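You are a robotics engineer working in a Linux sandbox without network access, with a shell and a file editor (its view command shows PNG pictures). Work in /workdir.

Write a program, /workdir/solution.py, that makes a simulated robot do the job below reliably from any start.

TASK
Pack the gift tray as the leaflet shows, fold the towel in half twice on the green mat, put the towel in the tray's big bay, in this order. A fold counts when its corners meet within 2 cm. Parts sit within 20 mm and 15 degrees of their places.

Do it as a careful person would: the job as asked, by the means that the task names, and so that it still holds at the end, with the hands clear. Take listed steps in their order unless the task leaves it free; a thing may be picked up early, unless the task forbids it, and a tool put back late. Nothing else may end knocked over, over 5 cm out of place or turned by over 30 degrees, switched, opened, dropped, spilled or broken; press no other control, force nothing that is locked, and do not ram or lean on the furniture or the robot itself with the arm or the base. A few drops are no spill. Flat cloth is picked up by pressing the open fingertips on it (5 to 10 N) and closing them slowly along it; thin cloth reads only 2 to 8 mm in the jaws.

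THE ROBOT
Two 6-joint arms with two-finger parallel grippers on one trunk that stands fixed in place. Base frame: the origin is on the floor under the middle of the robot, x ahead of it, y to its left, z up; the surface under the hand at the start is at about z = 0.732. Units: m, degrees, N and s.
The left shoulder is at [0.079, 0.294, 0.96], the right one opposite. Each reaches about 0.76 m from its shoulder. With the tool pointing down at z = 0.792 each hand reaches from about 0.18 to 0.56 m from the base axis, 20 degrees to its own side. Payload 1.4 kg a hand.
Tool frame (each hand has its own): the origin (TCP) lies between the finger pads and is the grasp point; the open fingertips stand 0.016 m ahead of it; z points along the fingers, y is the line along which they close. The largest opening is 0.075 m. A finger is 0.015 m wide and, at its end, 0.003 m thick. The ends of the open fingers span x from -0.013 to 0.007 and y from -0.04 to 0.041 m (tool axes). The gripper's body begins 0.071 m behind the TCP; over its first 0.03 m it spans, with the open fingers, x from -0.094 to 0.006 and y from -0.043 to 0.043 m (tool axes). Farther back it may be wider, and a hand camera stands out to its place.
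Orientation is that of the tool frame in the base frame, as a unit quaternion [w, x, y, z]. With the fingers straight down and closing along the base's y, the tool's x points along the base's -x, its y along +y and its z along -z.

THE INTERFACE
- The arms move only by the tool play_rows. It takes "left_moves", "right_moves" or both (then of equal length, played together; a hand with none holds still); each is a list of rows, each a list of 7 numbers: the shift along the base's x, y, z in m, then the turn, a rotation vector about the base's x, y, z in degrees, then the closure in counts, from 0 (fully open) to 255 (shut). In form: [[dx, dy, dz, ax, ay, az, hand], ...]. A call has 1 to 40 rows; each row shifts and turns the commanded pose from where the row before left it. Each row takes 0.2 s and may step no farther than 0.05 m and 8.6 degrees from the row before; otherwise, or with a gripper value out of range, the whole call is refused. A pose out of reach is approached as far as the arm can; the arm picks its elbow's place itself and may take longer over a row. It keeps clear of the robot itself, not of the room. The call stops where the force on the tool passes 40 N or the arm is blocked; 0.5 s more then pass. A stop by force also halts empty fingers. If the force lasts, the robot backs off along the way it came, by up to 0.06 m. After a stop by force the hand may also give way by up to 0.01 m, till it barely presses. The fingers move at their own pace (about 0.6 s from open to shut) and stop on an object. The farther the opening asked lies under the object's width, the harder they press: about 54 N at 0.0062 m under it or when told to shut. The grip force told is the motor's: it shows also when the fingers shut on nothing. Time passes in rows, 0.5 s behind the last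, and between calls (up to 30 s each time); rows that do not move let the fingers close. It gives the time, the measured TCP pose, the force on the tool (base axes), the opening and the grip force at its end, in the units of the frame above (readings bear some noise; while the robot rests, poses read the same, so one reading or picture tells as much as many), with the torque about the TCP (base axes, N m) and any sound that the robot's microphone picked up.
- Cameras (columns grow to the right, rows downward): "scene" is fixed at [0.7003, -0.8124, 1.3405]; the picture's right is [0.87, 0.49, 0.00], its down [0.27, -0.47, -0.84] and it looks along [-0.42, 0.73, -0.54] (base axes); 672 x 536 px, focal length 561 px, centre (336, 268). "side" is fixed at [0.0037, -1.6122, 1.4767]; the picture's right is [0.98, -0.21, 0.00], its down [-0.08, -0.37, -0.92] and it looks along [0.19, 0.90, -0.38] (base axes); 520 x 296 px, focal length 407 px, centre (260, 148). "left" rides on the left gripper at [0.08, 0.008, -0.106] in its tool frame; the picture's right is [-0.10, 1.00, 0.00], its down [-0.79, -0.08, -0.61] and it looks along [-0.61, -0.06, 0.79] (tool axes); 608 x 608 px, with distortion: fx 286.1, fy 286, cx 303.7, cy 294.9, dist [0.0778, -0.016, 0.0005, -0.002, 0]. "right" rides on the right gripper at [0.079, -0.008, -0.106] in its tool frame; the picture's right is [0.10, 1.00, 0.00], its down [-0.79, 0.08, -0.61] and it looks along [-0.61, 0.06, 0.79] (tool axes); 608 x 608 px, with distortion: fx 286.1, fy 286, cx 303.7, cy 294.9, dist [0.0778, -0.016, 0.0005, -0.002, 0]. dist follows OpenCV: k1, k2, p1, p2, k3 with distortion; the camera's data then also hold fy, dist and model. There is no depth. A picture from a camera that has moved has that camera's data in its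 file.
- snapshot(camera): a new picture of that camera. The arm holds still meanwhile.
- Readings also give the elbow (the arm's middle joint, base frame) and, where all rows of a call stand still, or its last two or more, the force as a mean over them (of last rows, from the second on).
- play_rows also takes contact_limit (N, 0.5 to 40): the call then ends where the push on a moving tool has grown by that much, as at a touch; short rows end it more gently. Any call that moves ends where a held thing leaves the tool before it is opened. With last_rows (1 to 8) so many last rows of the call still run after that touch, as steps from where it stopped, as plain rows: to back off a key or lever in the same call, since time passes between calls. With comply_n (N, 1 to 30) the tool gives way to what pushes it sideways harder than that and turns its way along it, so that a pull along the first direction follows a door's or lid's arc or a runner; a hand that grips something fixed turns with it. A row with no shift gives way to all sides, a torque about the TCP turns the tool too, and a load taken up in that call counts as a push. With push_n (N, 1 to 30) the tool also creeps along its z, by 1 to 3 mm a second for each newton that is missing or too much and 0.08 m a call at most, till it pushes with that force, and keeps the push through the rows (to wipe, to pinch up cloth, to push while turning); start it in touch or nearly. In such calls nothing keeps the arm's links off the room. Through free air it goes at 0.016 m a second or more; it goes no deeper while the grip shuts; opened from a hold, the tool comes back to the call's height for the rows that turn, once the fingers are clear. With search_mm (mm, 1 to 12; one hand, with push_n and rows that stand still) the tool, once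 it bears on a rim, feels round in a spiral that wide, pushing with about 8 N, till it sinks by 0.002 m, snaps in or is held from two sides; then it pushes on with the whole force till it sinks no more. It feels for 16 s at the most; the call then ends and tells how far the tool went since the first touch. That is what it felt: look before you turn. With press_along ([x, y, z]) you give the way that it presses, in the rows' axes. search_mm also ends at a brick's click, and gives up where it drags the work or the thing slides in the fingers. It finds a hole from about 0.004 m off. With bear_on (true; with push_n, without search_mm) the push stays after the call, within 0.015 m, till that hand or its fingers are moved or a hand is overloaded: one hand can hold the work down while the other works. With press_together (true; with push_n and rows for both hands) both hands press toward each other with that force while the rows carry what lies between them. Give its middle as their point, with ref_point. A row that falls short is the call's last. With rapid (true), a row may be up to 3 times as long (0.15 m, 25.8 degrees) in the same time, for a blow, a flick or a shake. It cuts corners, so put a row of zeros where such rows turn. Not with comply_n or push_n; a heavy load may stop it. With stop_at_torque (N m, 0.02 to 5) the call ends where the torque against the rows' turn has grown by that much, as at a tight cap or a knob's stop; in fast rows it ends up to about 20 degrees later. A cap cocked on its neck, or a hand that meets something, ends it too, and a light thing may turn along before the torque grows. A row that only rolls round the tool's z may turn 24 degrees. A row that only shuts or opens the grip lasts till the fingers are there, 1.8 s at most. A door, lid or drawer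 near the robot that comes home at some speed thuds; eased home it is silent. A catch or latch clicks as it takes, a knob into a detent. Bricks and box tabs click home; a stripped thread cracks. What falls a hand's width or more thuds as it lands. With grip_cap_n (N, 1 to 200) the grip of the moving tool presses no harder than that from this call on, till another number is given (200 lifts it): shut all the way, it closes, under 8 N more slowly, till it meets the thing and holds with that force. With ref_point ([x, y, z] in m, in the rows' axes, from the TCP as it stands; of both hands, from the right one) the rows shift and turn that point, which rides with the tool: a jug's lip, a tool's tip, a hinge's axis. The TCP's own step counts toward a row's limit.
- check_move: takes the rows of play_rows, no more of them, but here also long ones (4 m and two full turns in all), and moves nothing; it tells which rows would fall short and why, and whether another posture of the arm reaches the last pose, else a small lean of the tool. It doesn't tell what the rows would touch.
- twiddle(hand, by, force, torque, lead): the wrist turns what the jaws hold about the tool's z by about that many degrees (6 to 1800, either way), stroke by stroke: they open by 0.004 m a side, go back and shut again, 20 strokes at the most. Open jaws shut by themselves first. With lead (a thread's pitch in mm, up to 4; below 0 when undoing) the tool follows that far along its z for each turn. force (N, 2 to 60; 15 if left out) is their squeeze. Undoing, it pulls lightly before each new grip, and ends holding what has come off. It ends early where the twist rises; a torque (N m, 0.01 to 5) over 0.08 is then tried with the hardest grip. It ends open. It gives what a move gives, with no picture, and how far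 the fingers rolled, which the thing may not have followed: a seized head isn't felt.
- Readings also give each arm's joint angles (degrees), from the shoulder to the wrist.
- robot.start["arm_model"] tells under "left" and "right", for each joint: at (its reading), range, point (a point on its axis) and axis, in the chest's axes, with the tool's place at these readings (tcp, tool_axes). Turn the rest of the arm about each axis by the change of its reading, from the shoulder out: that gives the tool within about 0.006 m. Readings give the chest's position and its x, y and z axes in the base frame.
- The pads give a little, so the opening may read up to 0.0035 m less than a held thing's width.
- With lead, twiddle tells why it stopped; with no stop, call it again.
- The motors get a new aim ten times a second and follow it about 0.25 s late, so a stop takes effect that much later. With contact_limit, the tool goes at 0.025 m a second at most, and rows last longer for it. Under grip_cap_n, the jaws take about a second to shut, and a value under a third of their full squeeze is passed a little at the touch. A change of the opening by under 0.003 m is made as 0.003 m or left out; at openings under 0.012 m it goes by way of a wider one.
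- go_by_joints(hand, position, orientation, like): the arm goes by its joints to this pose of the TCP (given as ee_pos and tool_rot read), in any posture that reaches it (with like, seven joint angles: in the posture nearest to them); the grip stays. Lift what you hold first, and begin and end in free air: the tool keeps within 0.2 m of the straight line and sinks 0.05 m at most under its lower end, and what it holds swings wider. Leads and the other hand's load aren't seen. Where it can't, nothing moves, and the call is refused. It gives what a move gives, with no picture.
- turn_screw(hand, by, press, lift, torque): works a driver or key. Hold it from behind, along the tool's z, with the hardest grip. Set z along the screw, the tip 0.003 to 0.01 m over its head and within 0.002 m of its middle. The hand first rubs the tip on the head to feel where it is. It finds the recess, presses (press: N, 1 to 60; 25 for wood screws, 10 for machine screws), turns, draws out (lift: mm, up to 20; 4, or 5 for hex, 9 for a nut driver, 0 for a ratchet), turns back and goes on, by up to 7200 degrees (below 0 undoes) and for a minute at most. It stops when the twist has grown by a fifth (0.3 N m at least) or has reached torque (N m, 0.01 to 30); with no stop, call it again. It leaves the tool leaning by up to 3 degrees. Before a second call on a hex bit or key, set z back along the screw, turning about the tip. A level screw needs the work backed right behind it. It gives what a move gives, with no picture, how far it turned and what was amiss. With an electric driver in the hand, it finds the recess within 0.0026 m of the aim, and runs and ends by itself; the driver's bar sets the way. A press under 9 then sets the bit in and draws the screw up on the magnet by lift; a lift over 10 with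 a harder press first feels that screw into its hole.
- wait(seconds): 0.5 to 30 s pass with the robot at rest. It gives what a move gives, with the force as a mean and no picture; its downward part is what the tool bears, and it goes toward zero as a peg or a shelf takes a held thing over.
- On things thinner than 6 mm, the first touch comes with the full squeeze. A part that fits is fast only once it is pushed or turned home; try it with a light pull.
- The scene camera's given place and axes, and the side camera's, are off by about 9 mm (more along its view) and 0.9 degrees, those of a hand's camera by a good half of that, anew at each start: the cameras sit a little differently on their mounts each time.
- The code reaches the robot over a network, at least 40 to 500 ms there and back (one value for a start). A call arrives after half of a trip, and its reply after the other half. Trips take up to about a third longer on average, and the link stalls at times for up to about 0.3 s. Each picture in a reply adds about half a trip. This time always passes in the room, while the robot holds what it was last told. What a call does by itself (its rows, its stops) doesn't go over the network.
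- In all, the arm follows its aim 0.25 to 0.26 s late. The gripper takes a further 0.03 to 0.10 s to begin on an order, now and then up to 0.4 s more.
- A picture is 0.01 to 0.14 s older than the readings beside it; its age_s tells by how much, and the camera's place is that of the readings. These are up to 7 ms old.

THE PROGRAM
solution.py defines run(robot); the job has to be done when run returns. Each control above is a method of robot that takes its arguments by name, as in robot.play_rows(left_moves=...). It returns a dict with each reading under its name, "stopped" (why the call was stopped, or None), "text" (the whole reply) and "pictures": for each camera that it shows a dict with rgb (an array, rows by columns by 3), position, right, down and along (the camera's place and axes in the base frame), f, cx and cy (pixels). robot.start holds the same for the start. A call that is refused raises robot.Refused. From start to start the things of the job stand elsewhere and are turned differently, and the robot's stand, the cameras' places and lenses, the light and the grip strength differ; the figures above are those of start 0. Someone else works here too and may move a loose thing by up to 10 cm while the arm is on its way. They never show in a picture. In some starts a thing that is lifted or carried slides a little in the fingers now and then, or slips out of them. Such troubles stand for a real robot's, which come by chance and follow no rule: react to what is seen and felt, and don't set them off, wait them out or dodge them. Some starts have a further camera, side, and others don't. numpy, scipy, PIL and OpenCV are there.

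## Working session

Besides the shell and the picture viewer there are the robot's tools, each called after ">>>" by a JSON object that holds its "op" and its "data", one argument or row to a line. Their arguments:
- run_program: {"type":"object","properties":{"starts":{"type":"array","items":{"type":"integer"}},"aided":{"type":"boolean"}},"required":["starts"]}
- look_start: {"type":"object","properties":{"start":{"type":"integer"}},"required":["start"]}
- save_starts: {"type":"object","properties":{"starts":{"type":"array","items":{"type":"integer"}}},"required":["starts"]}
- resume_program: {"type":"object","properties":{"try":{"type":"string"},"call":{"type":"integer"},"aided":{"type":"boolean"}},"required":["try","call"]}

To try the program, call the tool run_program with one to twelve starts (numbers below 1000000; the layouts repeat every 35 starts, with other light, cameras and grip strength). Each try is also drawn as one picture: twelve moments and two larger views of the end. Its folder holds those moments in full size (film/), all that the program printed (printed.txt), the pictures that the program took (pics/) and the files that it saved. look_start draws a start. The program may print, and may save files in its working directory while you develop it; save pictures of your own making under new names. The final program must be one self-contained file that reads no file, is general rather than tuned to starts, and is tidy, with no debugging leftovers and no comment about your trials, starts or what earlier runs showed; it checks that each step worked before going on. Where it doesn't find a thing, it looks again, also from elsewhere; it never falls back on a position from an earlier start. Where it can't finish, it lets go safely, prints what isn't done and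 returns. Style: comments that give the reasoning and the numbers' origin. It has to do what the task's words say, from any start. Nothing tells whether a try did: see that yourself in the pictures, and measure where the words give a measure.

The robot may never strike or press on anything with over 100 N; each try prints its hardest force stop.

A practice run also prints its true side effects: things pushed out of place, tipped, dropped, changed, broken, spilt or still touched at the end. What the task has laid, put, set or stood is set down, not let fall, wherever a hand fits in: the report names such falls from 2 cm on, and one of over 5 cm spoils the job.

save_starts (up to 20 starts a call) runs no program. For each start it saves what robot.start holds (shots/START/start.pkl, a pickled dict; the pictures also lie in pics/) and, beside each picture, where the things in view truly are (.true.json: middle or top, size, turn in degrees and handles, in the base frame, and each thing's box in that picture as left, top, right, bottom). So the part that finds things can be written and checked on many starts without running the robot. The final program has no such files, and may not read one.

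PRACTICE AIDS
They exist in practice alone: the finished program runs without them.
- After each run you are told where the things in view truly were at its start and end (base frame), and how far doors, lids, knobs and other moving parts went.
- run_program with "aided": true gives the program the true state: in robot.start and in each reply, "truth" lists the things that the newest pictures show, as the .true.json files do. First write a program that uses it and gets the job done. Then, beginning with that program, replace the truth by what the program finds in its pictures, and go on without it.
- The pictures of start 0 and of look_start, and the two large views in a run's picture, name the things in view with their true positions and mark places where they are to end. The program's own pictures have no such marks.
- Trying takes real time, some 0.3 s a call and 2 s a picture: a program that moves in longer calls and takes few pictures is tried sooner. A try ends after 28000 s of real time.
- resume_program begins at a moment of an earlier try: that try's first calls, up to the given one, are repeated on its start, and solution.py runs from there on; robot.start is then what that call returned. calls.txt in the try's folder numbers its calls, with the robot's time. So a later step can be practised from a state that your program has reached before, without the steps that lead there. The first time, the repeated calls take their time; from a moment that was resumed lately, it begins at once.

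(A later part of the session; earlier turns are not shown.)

View /workdir/pics/m.png

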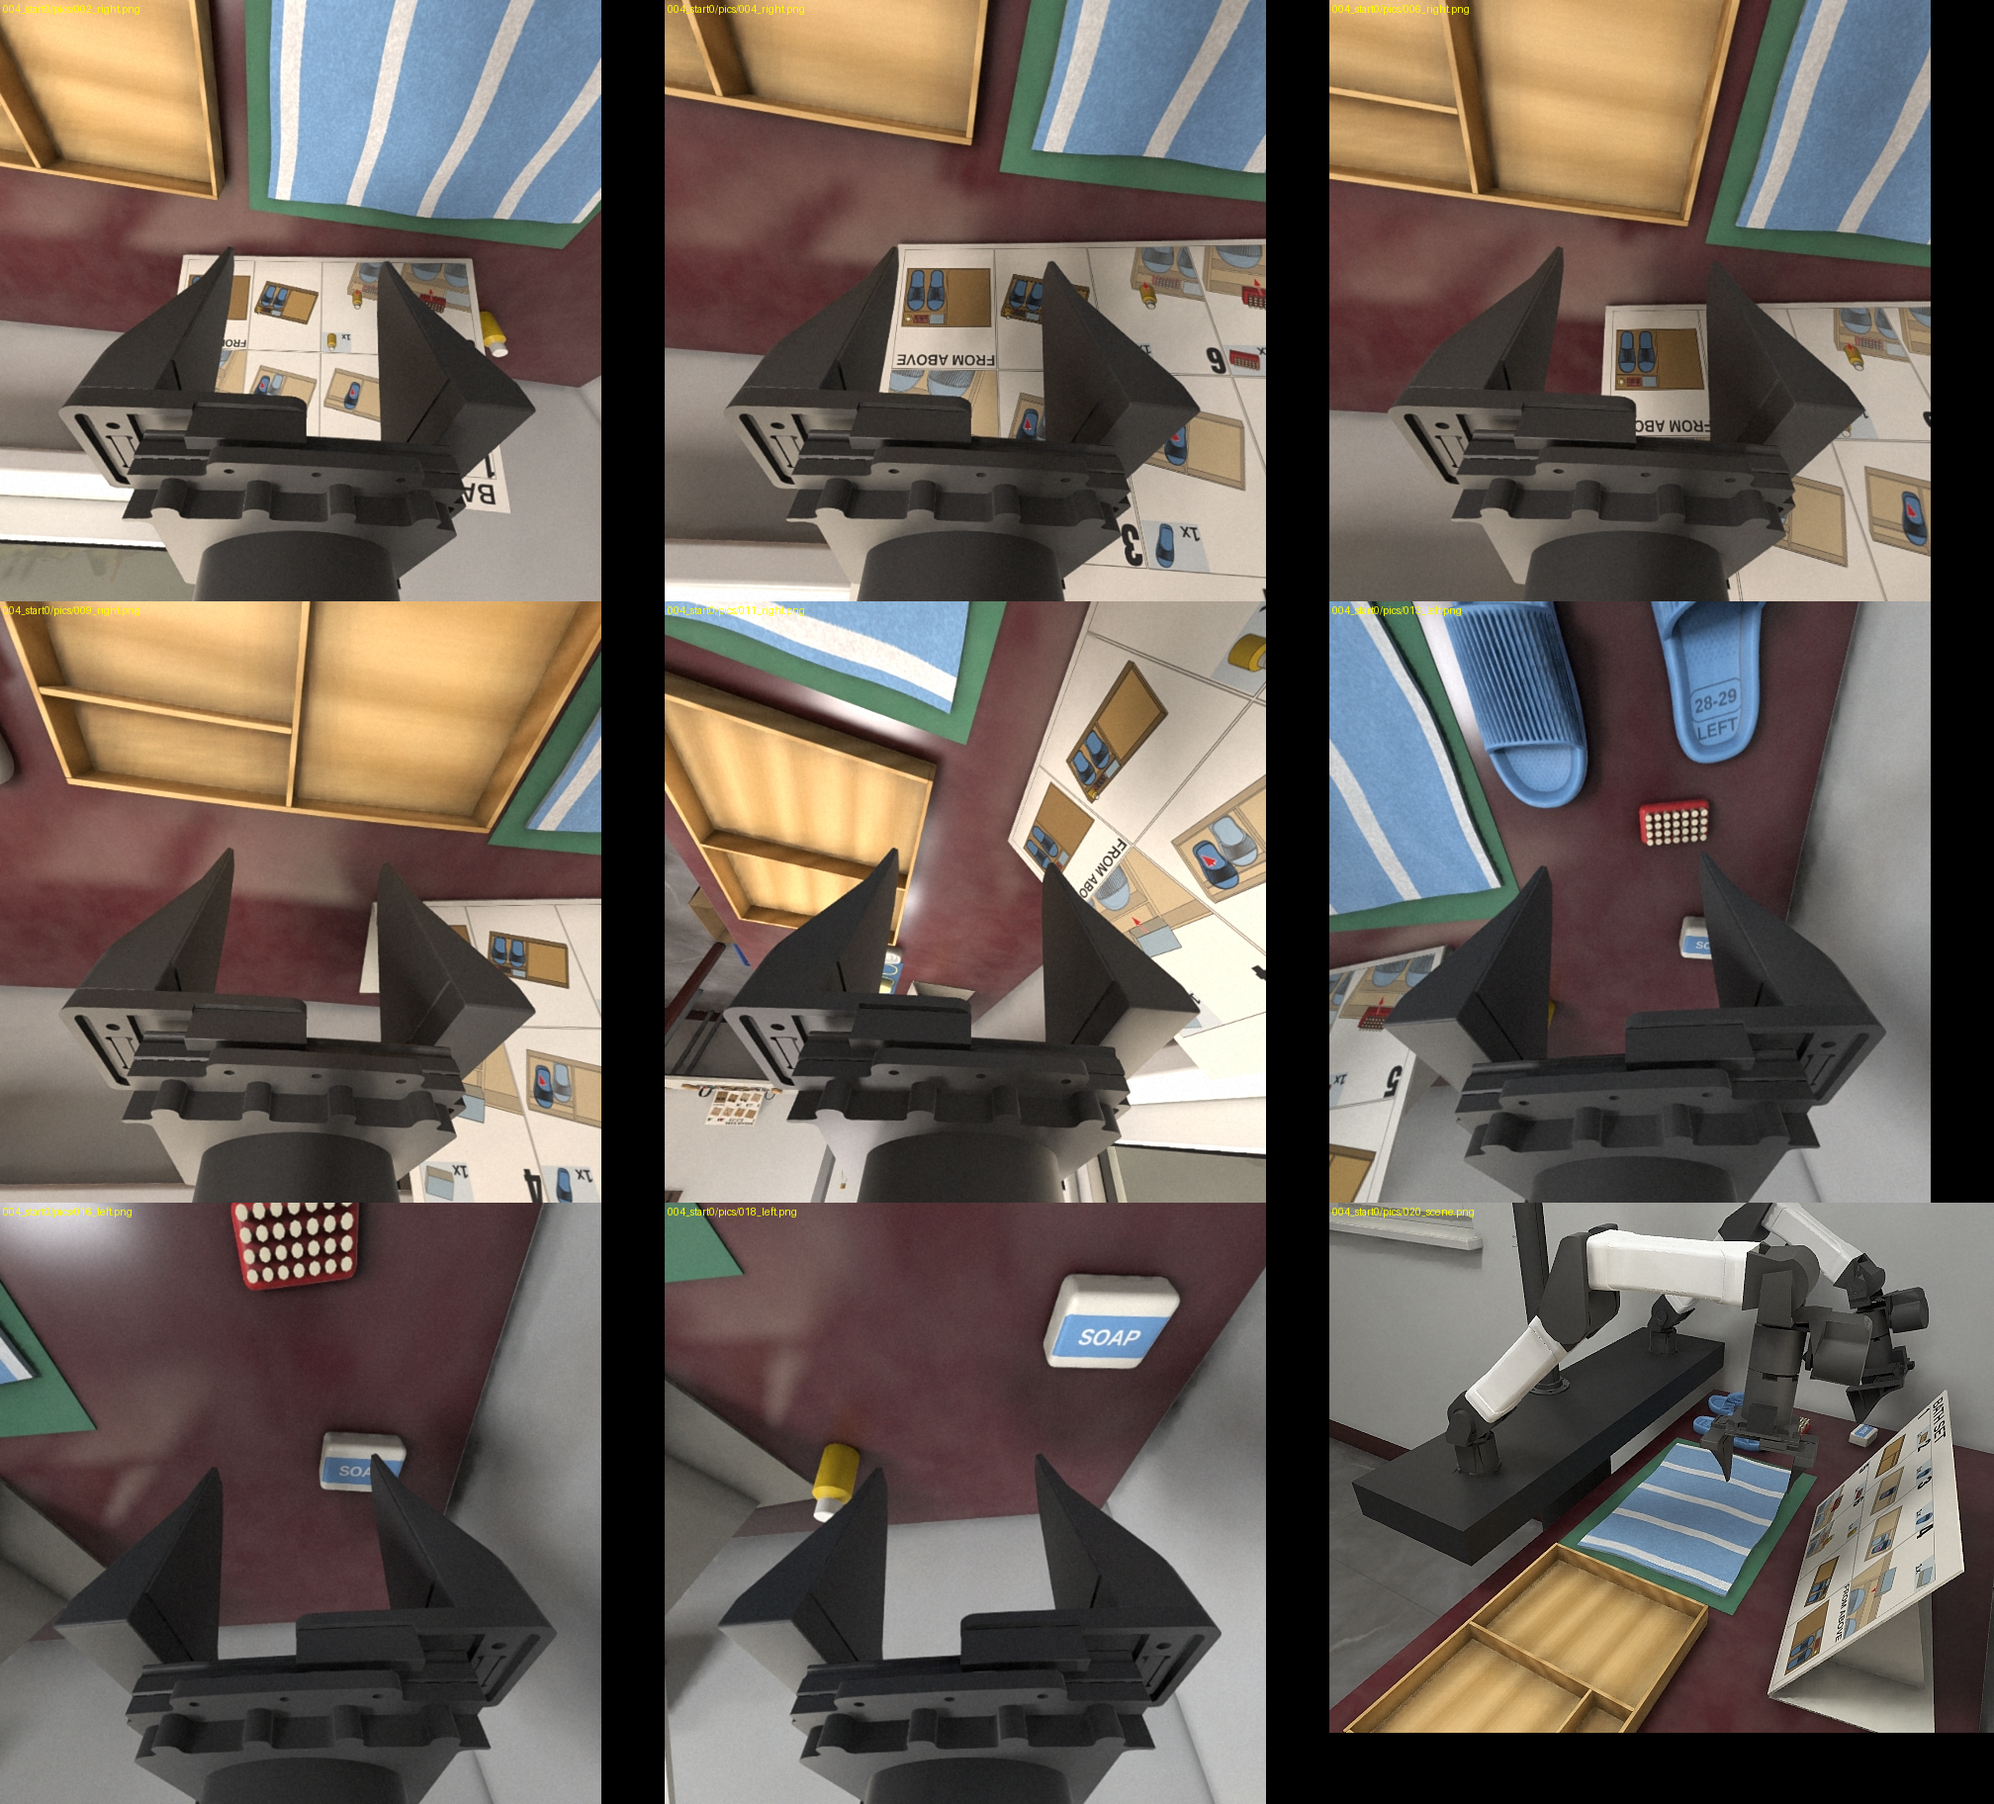

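```bash
cd /workdir; mkdir -p dev; cat > dev/lib0.py <<'E'
import numpy as np, cv2, json, pickle, glob
from scipy.spatial.transform import Rotation as Rot
def loadpic(f):
    d=json.load(open(f.replace('.png','.json'))); d['rgb']=cv2.imread(f)[:,:,::-1].copy(); return d
def camR(p):
    R=np.array([p['right'],p['down'],p['along']],float).T
    U,_,V=np.linalg.svd(R); return U@V
def proj(p,X,R=None,t=None):
    R=camR(p) if R is None else R; t=np.array(p['position']) if t is None else t
    Y=(np.asarray(X,float)-t)@R
    x=Y[...,0]/Y[...,2]; y=Y[...,1]/Y[...,2]
    if 'dist' in p:
        k1,k2,p1,p2,k3=p['dist']; r2=x*x+y*y; r2c=np.minimum(r2,2.5); g=1+k1*r2c+k2*r2c**2
        x,y=x*g+2*p1*x*y+p2*(r2+2*x*x), y*g+p1*(r2+2*y*y)+2*p2*x*y
    return np.stack([x*p['f']+p['cx'],y*p.get('fy',p['f'])+p['cy']],-1),Y[...,2]
def rect(cx,cy,sx,sy,z):
    return np.array([[cx-sx/2,cy-sy/2,z],[cx+sx/2,cy-sy/2,z],[cx+sx/2,cy+sy/2,z],[cx-sx/2,cy+sy/2,z]])
def drawpoly(im,p,P,col,R=None,t=None,closed=True,s=1):
    for i in range(len(P) if closed else len(P)-1):
        L=np.linspace(P[i],P[(i+1)%len(P)],40); uv,z=proj(p,L,R,t)
        for k in range(39):
            if z[k]>0.02 and z[k+1]>0.02 and np.abs(uv[k:k+2]).max()<3000: cv2.line(im,tuple((uv[k]*s*16).astype(int)),tuple((uv[k+1]*s*16).astype(int)),col,1,cv2.LINE_AA,4)
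E
cat > dev/ov.py <<'E'
from lib0 import *
ims=[]
for f in sorted(glob.glob('/workdir/runs/004_start0/pics/*.png')):
    if 'side' in f or '000_scene' in f or '018' in f: continue
    p=loadpic(f); im=p['rgb'].copy()
    drawpoly(im,p,rect(.345,-.065,.32,.42,.732),(255,255,0))
    drawpoly(im,p,rect(.345,-.49,.27,.37,.766),(0,255,255))
    drawpoly(im,p,rect(.548,.342,.042,.06,.756),(0,255,255))
    drawpoly(im,p,rect(.415,.308,.034,.06,.756),(0,255,255))
    ims.append(cv2.resize(im,(500,500)))
while len(ims)%4: ims.append(ims[0]*0)
cv2.imwrite('/workdir/pics/m.png',np.vstack([np.hstack(ims[i:i+4]) for i in range(0,len(ims),4)])[:,:,::-1])
E
cd dev; python3 ov.py; python3 -c "import torch" ; python3 -c "import sklearn"; python3 -c "import matplotlib"; python3 -c "import mujoco"; python3 -c "import numba"; which gcc g++
```

```text
Traceback (most recent call last):
  File "<string>", line 1, in <module>
    import torch
ModuleNotFoundError: No module named 'torch'
Traceback (most recent call last):
  File "<string>", line 1, in <module>
    import sklearn
ModuleNotFoundError: No module named 'sklearn'
Traceback (most recent call last):
  File "<string>", line 1, in <module>
    import matplotlib
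ModuleNotFoundError: No module named 'matplotlib'
Traceback (most recent call last):
  File "<string>", line 1, in <module>
    import numba
ModuleNotFoundError: No module named 'numba'
which: no gcc in (/usr/local/sbin:/usr/local/bin:/usr/sbin:/usr/bin:/sbin:/bin)
which: no g++ in (/usr/local/sbin:/usr/local/bin:/usr/sbin:/usr/bin:/sbin:/bin)
```

View /workdir/pics/m.png

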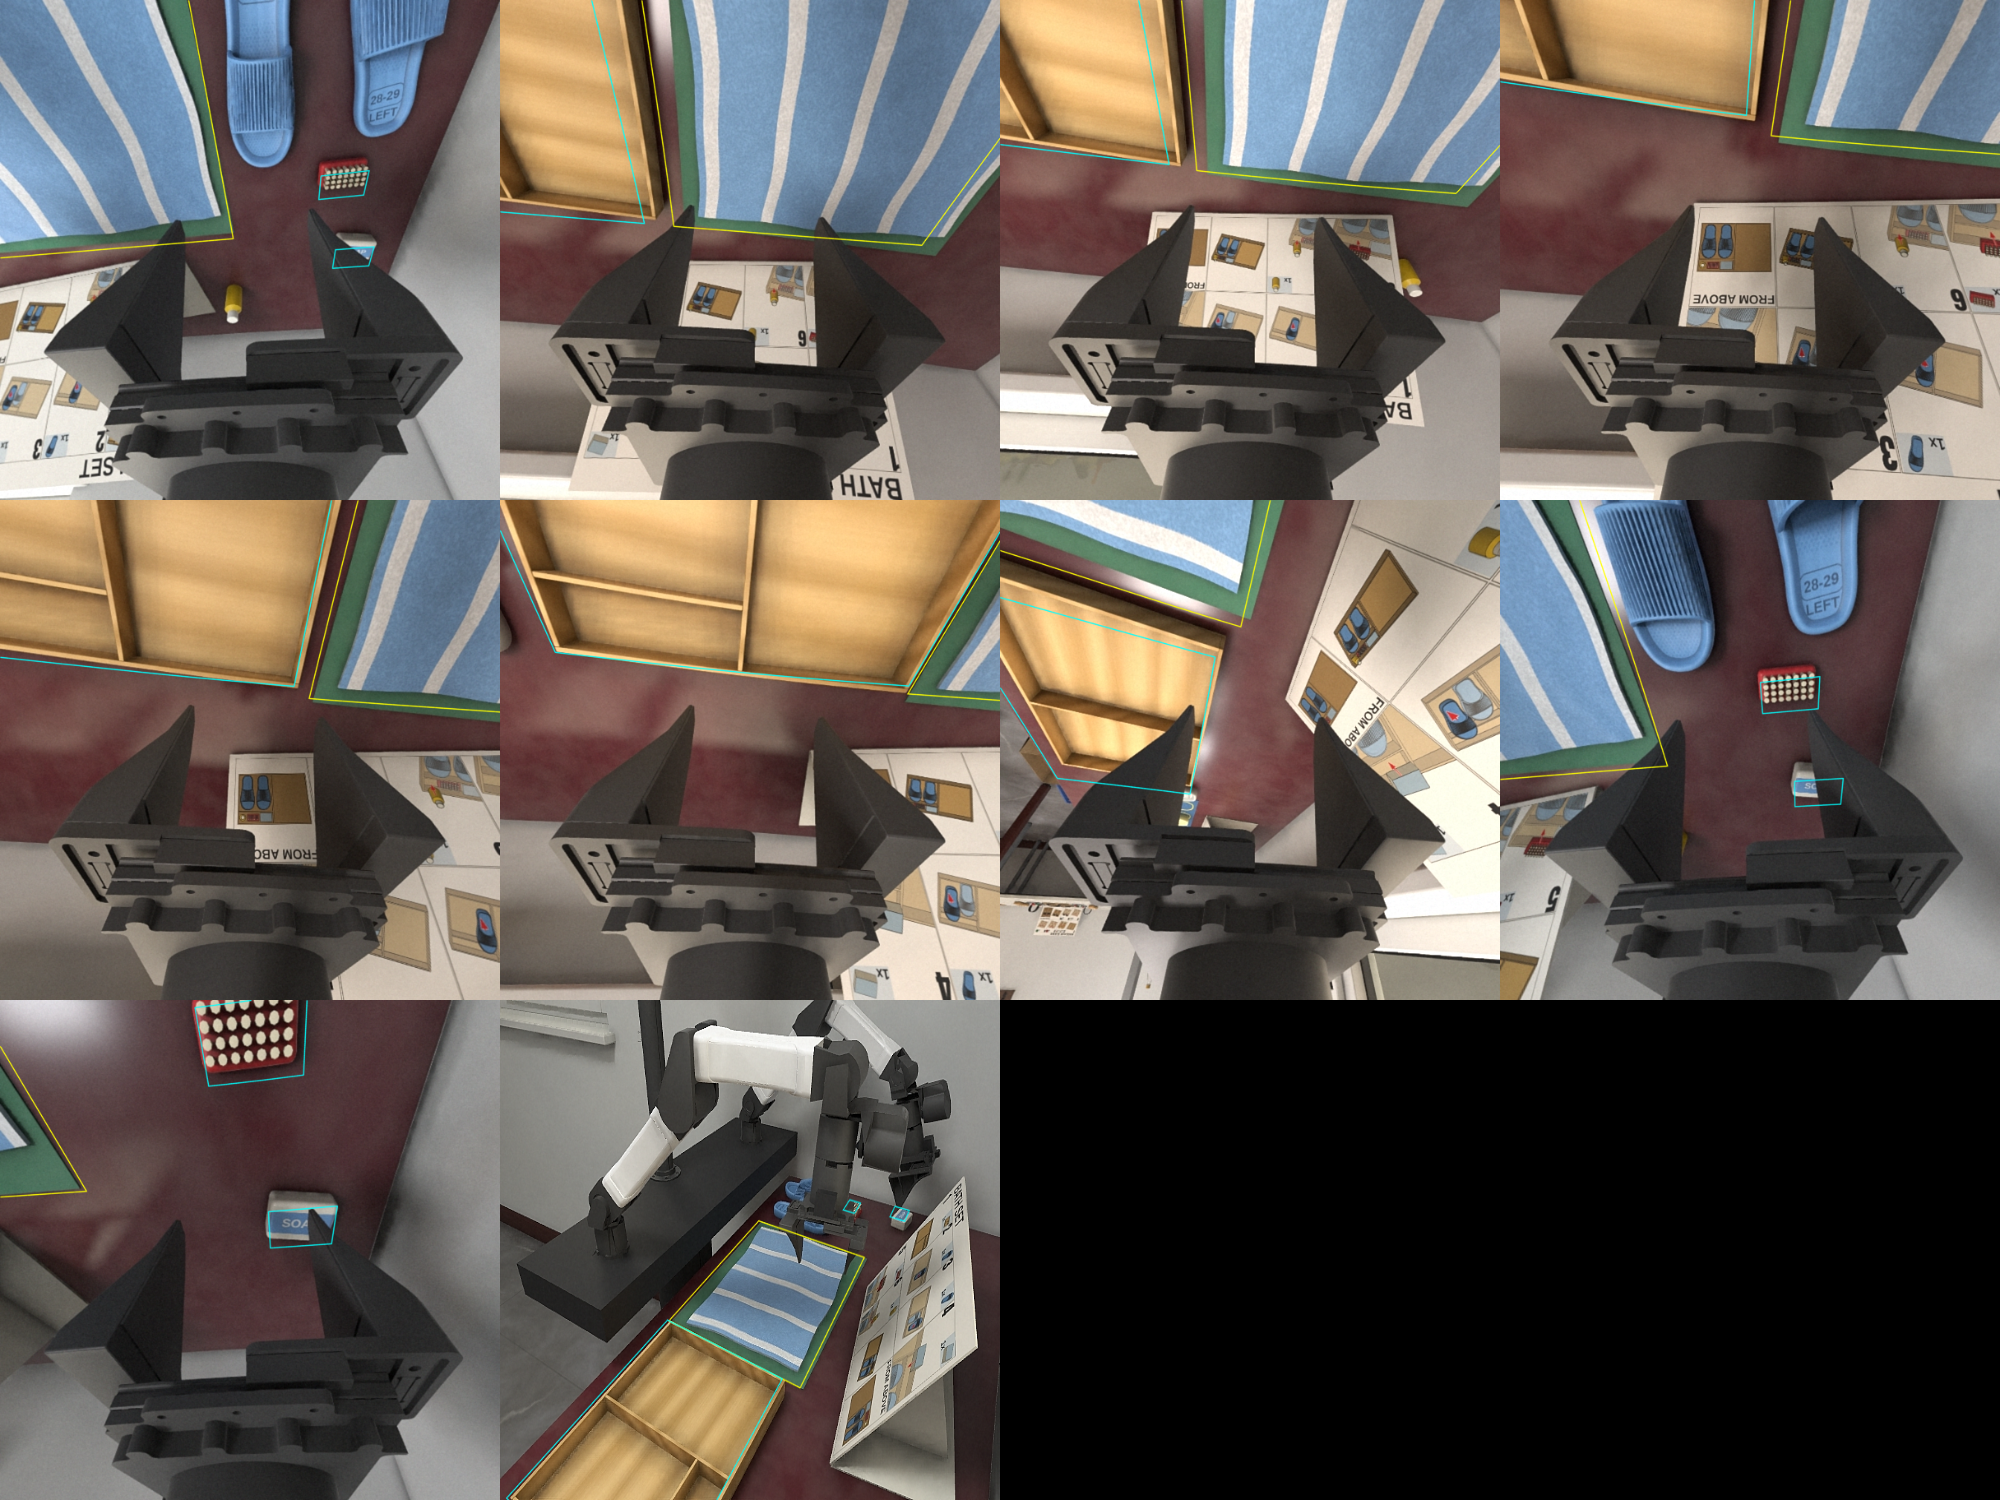

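```bash
cd /workdir/dev; cat > kin.py <<'E'
import numpy as np
from scipy.spatial.transform import Rotation as Rot
def mat(q): return Rot.from_quat([q[1],q[2],q[3],q[0]]).as_matrix()
DOWN=np.diag([-1.,1,-1])
def Rx(a): return Rot.from_euler('x',a,degrees=True).as_matrix()
def Rz(a): return Rot.from_euler('z',a,degrees=True).as_matrix()
def Ry(a): return Rot.from_euler('y',a,degrees=True).as_matrix()
def rv(R): return Rot.from_matrix(R).as_rotvec(degrees=True)
L0,L1,L2,L3,L4,OFF,BEND=0.02,0.264,0.2522,0.0740,0.1666,0.0437,13.75
LIM=np.array([[-148,173],[-88,118],[2,175],[-88,88],[2,178],[-118,118]],float)
SG={'left':-1.,'right':1.}
def base(h): return np.array([0.06,-0.3*SG[h],0.96])
def fk(h,q,full=False):
    s=SG[h]; R1=Rz(s*q[0]); u=np.array([0,0,1.])
    sh=base(h)+R1@[L0,0,0]
    el=sh+R1@Ry(q[1])@u*L1
    wr=el+R1@Ry(q[1]+q[2]-BEND)@u*L2
    R4=R1@Ry(q[1]+q[2]+q[3])
    W=wr+R4@u*L3
    R=R4@Rx(s*(q[4]-90))@Rz(s*q[5])
    p=W+R@[OFF,0,L4]
    return (p,R,sh,el,wr,W,R4) if full else (p,R)
def ik(h,p,R):
    s=SG[h]; W=np.asarray(p)-R@[OFF,0,L4]-base(h)
    a=np.degrees(np.arctan2(W[1],W[0])); Rl=Rz(-a)@R; z=Rl[:,2]
    ph=np.degrees(np.arctan2(z[0],z[2]))%360; b=-np.degrees(np.arcsin(z[1]))
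    Rr=(Ry(ph)@Rx(b)).T@Rl; c=np.degrees(np.arctan2(Rr[1,0],Rr[0,0]))
    r=np.hypot(W[0],W[1])-L0-L3*np.sin(np.radians(ph)); hh=W[2]-L3*np.cos(np.radians(ph))
    d=np.hypot(r,hh); cs=(d*d-L1*L1-L2*L2)/(2*L1*L2)
    if abs(cs)>1: return None
    e=np.arccos(cs); q2=np.degrees(np.arctan2(r,hh)-np.arctan2(L2*np.sin(e),L1+L2*np.cos(e))); q3=np.degrees(e)+BEND
    return np.array([s*a,q2,q3,ph-q2-q3,90+s*b,s*c])
def margin(q):
    if q is None: return -99
    return min((q-LIM[:,0]).min(),(LIM[:,1]-q).min(),q[2]-BEND-8)
if __name__=='__main__':
    import pickle
    for s in range(0,40,4):
        d=pickle.load(open(f'/workdir/shots/{s}/start.pkl','rb'))
        for h in SG:
            q=np.delete(np.array(d['arm_model'][h]['at']),2); p,R=fk(h,q)
            print(h,((p-d[h+'_ee_pos'])*1000).round(1),rv(R.T@mat(d[h+'_tool_rot'])).round(2),(ik(h,p,R)-q).round(3), end=' ')
            P=d['pictures'][h]; Rt=mat(d[h+'_tool_rot'])
            print(((P['position']-d[h+'_ee_pos'])@Rt).round(4),(P['along']@Rt).round(3),P['f'],P['cx'],P['cy'],P['dist'][:2],P['rgb'].shape)
E
python3 kin.py
```

```text
left [ 0.3  0.1 -0.3] [-0.07  0.04  0.03] [ 0.  0.  0. -0.  0.  0.] [ 0.079   0.0084 -0.1066] [-0.61  -0.061  0.79 ] 286.1 303.7 294.9 [ 0.0778 -0.016 ] (608, 608, 3)
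right [ 0.5  0.2 -0.2] [-0.02 -0.05 -0.04] [-0. -0.  0. -0.  0. -0.] [ 0.08   -0.0064 -0.1066] [-0.609  0.058  0.791] 286.1 303.7 294.9 [ 0.0778 -0.016 ] (608, 608, 3)
left [ 0.2  0.2 -0.4] [0.04 0.   0.04] [ 0. -0.  0. -0.  0.  0.] [ 0.0788  0.0074 -0.1056] [-0.61  -0.059  0.79 ] 286.1 303.7 294.9 [ 0.0778 -0.016 ] (608, 608, 3)
right [ 0.3  0.1 -0.4] [-0.09 -0.05  0.02] [ 0. -0.  0.  0.  0.  0.] [ 0.0783 -0.007  -0.1064] [-0.609  0.058  0.791] 286.1 303.7 294.9 [ 0.0778 -0.016 ] (608, 608, 3)
left [ 0.2  0.3 -0.5] [-0.06 -0.04 -0.02] [-0.  0.  0.  0.  0. -0.] [ 0.0793  0.0085 -0.1063] [-0.608 -0.061  0.792] 286.1 303.7 294.9 [ 0.0778 -0.016 ] (608, 608, 3)
right [ 0.5  0.  -0.4] [ 0.11  0.06 -0.04] [ 0.  0. -0.  0.  0.  0.] [ 0.0802 -0.0073 -0.1063] [-0.61   0.061  0.79 ] 286.1 303.7 294.9 [ 0.0778 -0.016 ] (608, 608, 3)
left [ 0.1 -0.  -0.3] [ 0.01  0.01 -0.06] [-0.  0. -0.  0.  0. -0.] [ 0.079   0.0077 -0.1065] [-0.609 -0.061  0.791] 286.1 303.7 294.9 [ 0.0778 -0.016 ] (608, 608, 3)
right [-0.   0.  -0.3] [ 0.03 -0.07 -0.06] [ 0. -0.  0. -0.  0. -0.] [ 0.0791 -0.0069 -0.1065] [-0.608  0.058  0.792] 286.1 303.7 294.9 [ 0.0778 -0.016 ] (608, 608, 3)
left [ 0.1  0.1 -0.5] [ 0.01 -0.07  0.  ] [-0.  0. -0.  0.  0. -0.] [ 0.0793  0.0072 -0.1065] [-0.61 -0.06  0.79] 286.1 303.7 294.9 [ 0.0778 -0.016 ] (608, 608, 3)
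right [ 0.3  0.2 -0.4] [ 0.05 -0.07 -0.05] [ 0.  0.  0.  0.  0. -0.] [ 0.0785 -0.0075 -0.1065] [-0.609  0.059  0.791] 286.1 303.7 294.9 [ 0.0778 -0.016 ] (608, 608, 3)
left [-0.   0.1 -0.3] [0.06 0.03 0.07] [ 0. -0. -0.  0.  0.  0.] [ 0.08    0.0072 -0.1065] [-0.61  -0.058  0.79 ] 286.1 303.7 294.9 [ 0.0778 -0.016 ] (608, 608, 3)
right [ 0.2  0.1 -0.3] [-0.01 -0.03  0.08] [ 0. -0.  0. -0.  0.  0.] [ 0.0784 -0.0082 -0.1064] [-0.609  0.061  0.791] 286.1 303.7 294.9 [ 0.0778 -0.016 ] (608, 608, 3)
left [-0.1  0.1 -0.6] [0.06 0.05 0.04] [ 0. -0.  0.  0.  0.  0.] [ 0.0801  0.0074 -0.1063] [-0.609 -0.059  0.791] 286.1 303.7 294.9 [ 0.0778 -0.016 ] (608, 608, 3)
right [ 0.2  0.1 -0.5] [ 0.07 -0.02 -0.06] [ 0.  0.  0. -0.  0.  0.] [ 0.0795 -0.0088 -0.1061] [-0.608  0.059  0.792] 286.1 303.7 294.9 [ 0.0778 -0.016 ] (608, 608, 3)
left [ 0.3 -0.2 -0.5] [0.07 0.04 0.02] [ 0.  0.  0. -0.  0.  0.] [ 0.0796  0.008  -0.1061] [-0.61  -0.059  0.79 ] 286.1 303.7 294.9 [ 0.0778 -0.016 ] (608, 608, 3)
right [ 0.1 -0.2 -0.5] [-0.06  0.    0.01] [ 0. -0.  0. -0.  0.  0.] [ 0.0808 -0.0076 -0.1061] [-0.61   0.059  0.79 ] 286.1 303.7 294.9 [ 0.0778 -0.016 ] (608, 608, 3)
left [ 0.1  0.2 -0.5] [-0.01  0.01  0.02] [-0.  0. -0.  0.  0. -0.] [ 0.0799  0.0083 -0.1062] [-0.609 -0.059  0.791] 286.1 303.7 294.9 [ 0.0778 -0.016 ] (608, 608, 3)
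right [ 0.2  0.3 -0.4] [ 0.   -0.05  0.06] [0. 0. 0. 0. 0. 0.] [ 0.0802 -0.0083 -0.1064] [-0.608  0.061  0.792] 286.1 303.7 294.9 [ 0.0778 -0.016 ] (608, 608, 3)
left [-0.1  0.2 -0.5] [-0.05 -0.01  0.07] [-0.  0. -0.  0.  0. -0.] [ 0.0793  0.0081 -0.1063] [-0.61 -0.06  0.79] 286.1 303.7 294.9 [ 0.0778 -0.016 ] (608, 608, 3)
right [ 0.3 -0.  -0.4] [-0.04 -0.07  0.02] [ 0. -0.  0. -0.  0.  0.] [ 0.0798 -0.0067 -0.1064] [-0.609  0.059  0.791] 286.1 303.7 294.9 [ 0.0778 -0.016 ] (608, 608, 3)
```

```bash
cd /workdir; cat > dev/mot.py <<'E'
class Bot:
    def __init__(s,robot):
        s.robot=robot; s.r=robot.start; s.log=[]
        s.cmd={h:(np.array(s.r[h+'_ee_pos']),mat(s.r[h+'_tool_rot'])) for h in SG}
        s.grip={h:0 for h in SG}
    def play(s,h,poses,grips=None,**kw):
        p0,R0=s.cmd[h]; rows=[]
        for i,(p,R) in enumerate(poses):
            if grips is not None: s.grip[h]=grips[i]
            rows.append([float(v) for v in list(p-p0)+list(rv(R@R0.T))]+[s.grip[h]]); p0,R0=p,R
        for i in range(0,len(rows),40):
            s.r=r=s.robot.play_rows(**{h+'_moves':rows[i:i+40]},**kw)
            if r['stopped']: break
        s.cmd[h]=(p0,R0)
        pm,Rm=np.array(r[h+'_ee_pos']),mat(r[h+'_tool_rot'])
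        print('%.1f'%r['t'],h,p0.round(3),'err',((pm-p0)*1000).round(1),rv(Rm@R0.T).round(1),'q',np.delete(r[h+'_joint angles'],2),'F',r[h+'_contact_force'],'w',r[h+'_gripper_width'],r[h+'_grasp_force'],r['stopped'] or '')
        if r['stopped']: s.cmd[h]=(pm,Rm)
        return r
    def goto(s,h,p,R,step=0.035,**kw):
        q0=ik(h,*s.cmd[h]); q1=ik(h,np.array(p),R); assert margin(q1)>0,(p,q1)
        n=2
        while True:
            P=[fk(h,q0+(q1-q0)*(k/n)) for k in range(n+1)]
            if max(np.linalg.norm(a[0]-b[0]) for a,b in zip(P,P[1:]))<step and max(np.linalg.norm(rv(a[1]@b[1].T)) for a,b in zip(P,P[1:]))<7.5: break
            n+=1
        return s.play(h,P[1:]+[P[-1]],**kw)
    def line(s,h,p,R=None,step=0.02,hold=1,**kw):
        p0,R0=s.cmd[h]; R=R0 if R is None else R; d=np.array(p)-p0; v=rv(R@R0.T)
        n=int(max(np.linalg.norm(d)/step,np.linalg.norm(v)/6))+1
        P=[(p0+d*k/n,Rot.from_rotvec(v*k/n,degrees=True).as_matrix()@R0) for k in range(1,n+1)]
        return s.play(h,P+[P[-1]]*hold,**kw)
    def setgrip(s,h,g,n=1,**kw):
        g0=s.grip[h]
        return s.play(h,[s.cmd[h]]*n,[int(g0+(g-g0)*(k+1)/n) for k in range(n)],**kw)
    def snap(s,c):
        r=s.robot.snapshot(camera=c); p=dict(r['pictures'][c]); p['cam']=c; p['truth']=r.get('truth')
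        p['read']={k:v for k,v in s.r.items() if k not in('pictures','truth','text')}; s.log.append(p); return p
    def save(s):
        import pickle; pickle.dump(s.log,open('log.pkl','wb'))
def truth(r):
    T=r['truth']; T=T['things'] if isinstance(T,dict) else T
    return {t['name']:t for t in T}
E
cat > dev/e1.py <<'E'
def run(robot):
    b=Bot(robot); T=truth(robot.start); m=np.array(T['green mat']['top']); rng=np.random.default_rng(int(m[0]*1000+500+m[1]*100))
    b.goto('left',[0.33,0.33,0.95],DOWN)
    for h in ('right','left'):
        n=0
        while n<14:
            if h=='right': p=np.array([m[0]+rng.uniform(-.1,.13),m[1]+rng.uniform(-.55,0),rng.uniform(.84,1.0)])
            else: p=np.array([m[0]+rng.uniform(-.1,.15),m[1]+rng.uniform(0,.2),rng.uniform(.84,1.0)])
            R=Rz(rng.uniform(-60,60))@Ry(rng.uniform(-15,30))@Rx(rng.uniform(-20,20))@DOWN
            q=ik(h,p,R)
            if margin(q)<5: continue
            if fk(h,q,True)[5][0]>m[0]+0.17: continue
            cam=p+R@[.08,0,-.106]; d=R@[-.25,0,.97]; g=cam+d*(0.732-cam[2])/d[2]
            if abs(g[0]-m[0])>0.13 or g[1]>m[1]+.2 or g[1]<m[1]-.55 or cam[0]<0.2: continue
            b.goto(h,p,R); b.snap(h); n+=1
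        if h=='right': b.goto('right',[0.3,-0.42,0.95],DOWN)
    b.goto('left',[0.33,0.33,0.95],DOWN)
    if 'leaflet' in T:
        L=T['leaflet']; c=np.array(L['centre']); a=L['yaw']+90
        for back,z,t in ((0.17,0.90,-35),(0.13,0.87,-25)):
            p=c+Rz(a)@[-back,-0.14,0]; p[2]=z
            b.goto('right',p,Rz(a)@Ry(t)@DOWN); b.snap('right')
    b.save()
E
cat dev/kin.py | sed '/^if __name__/,$d' > dev/kin_.py; cat dev/kin_.py dev/mot.py dev/e1.py > solution.py
```

```text
(no output)
```

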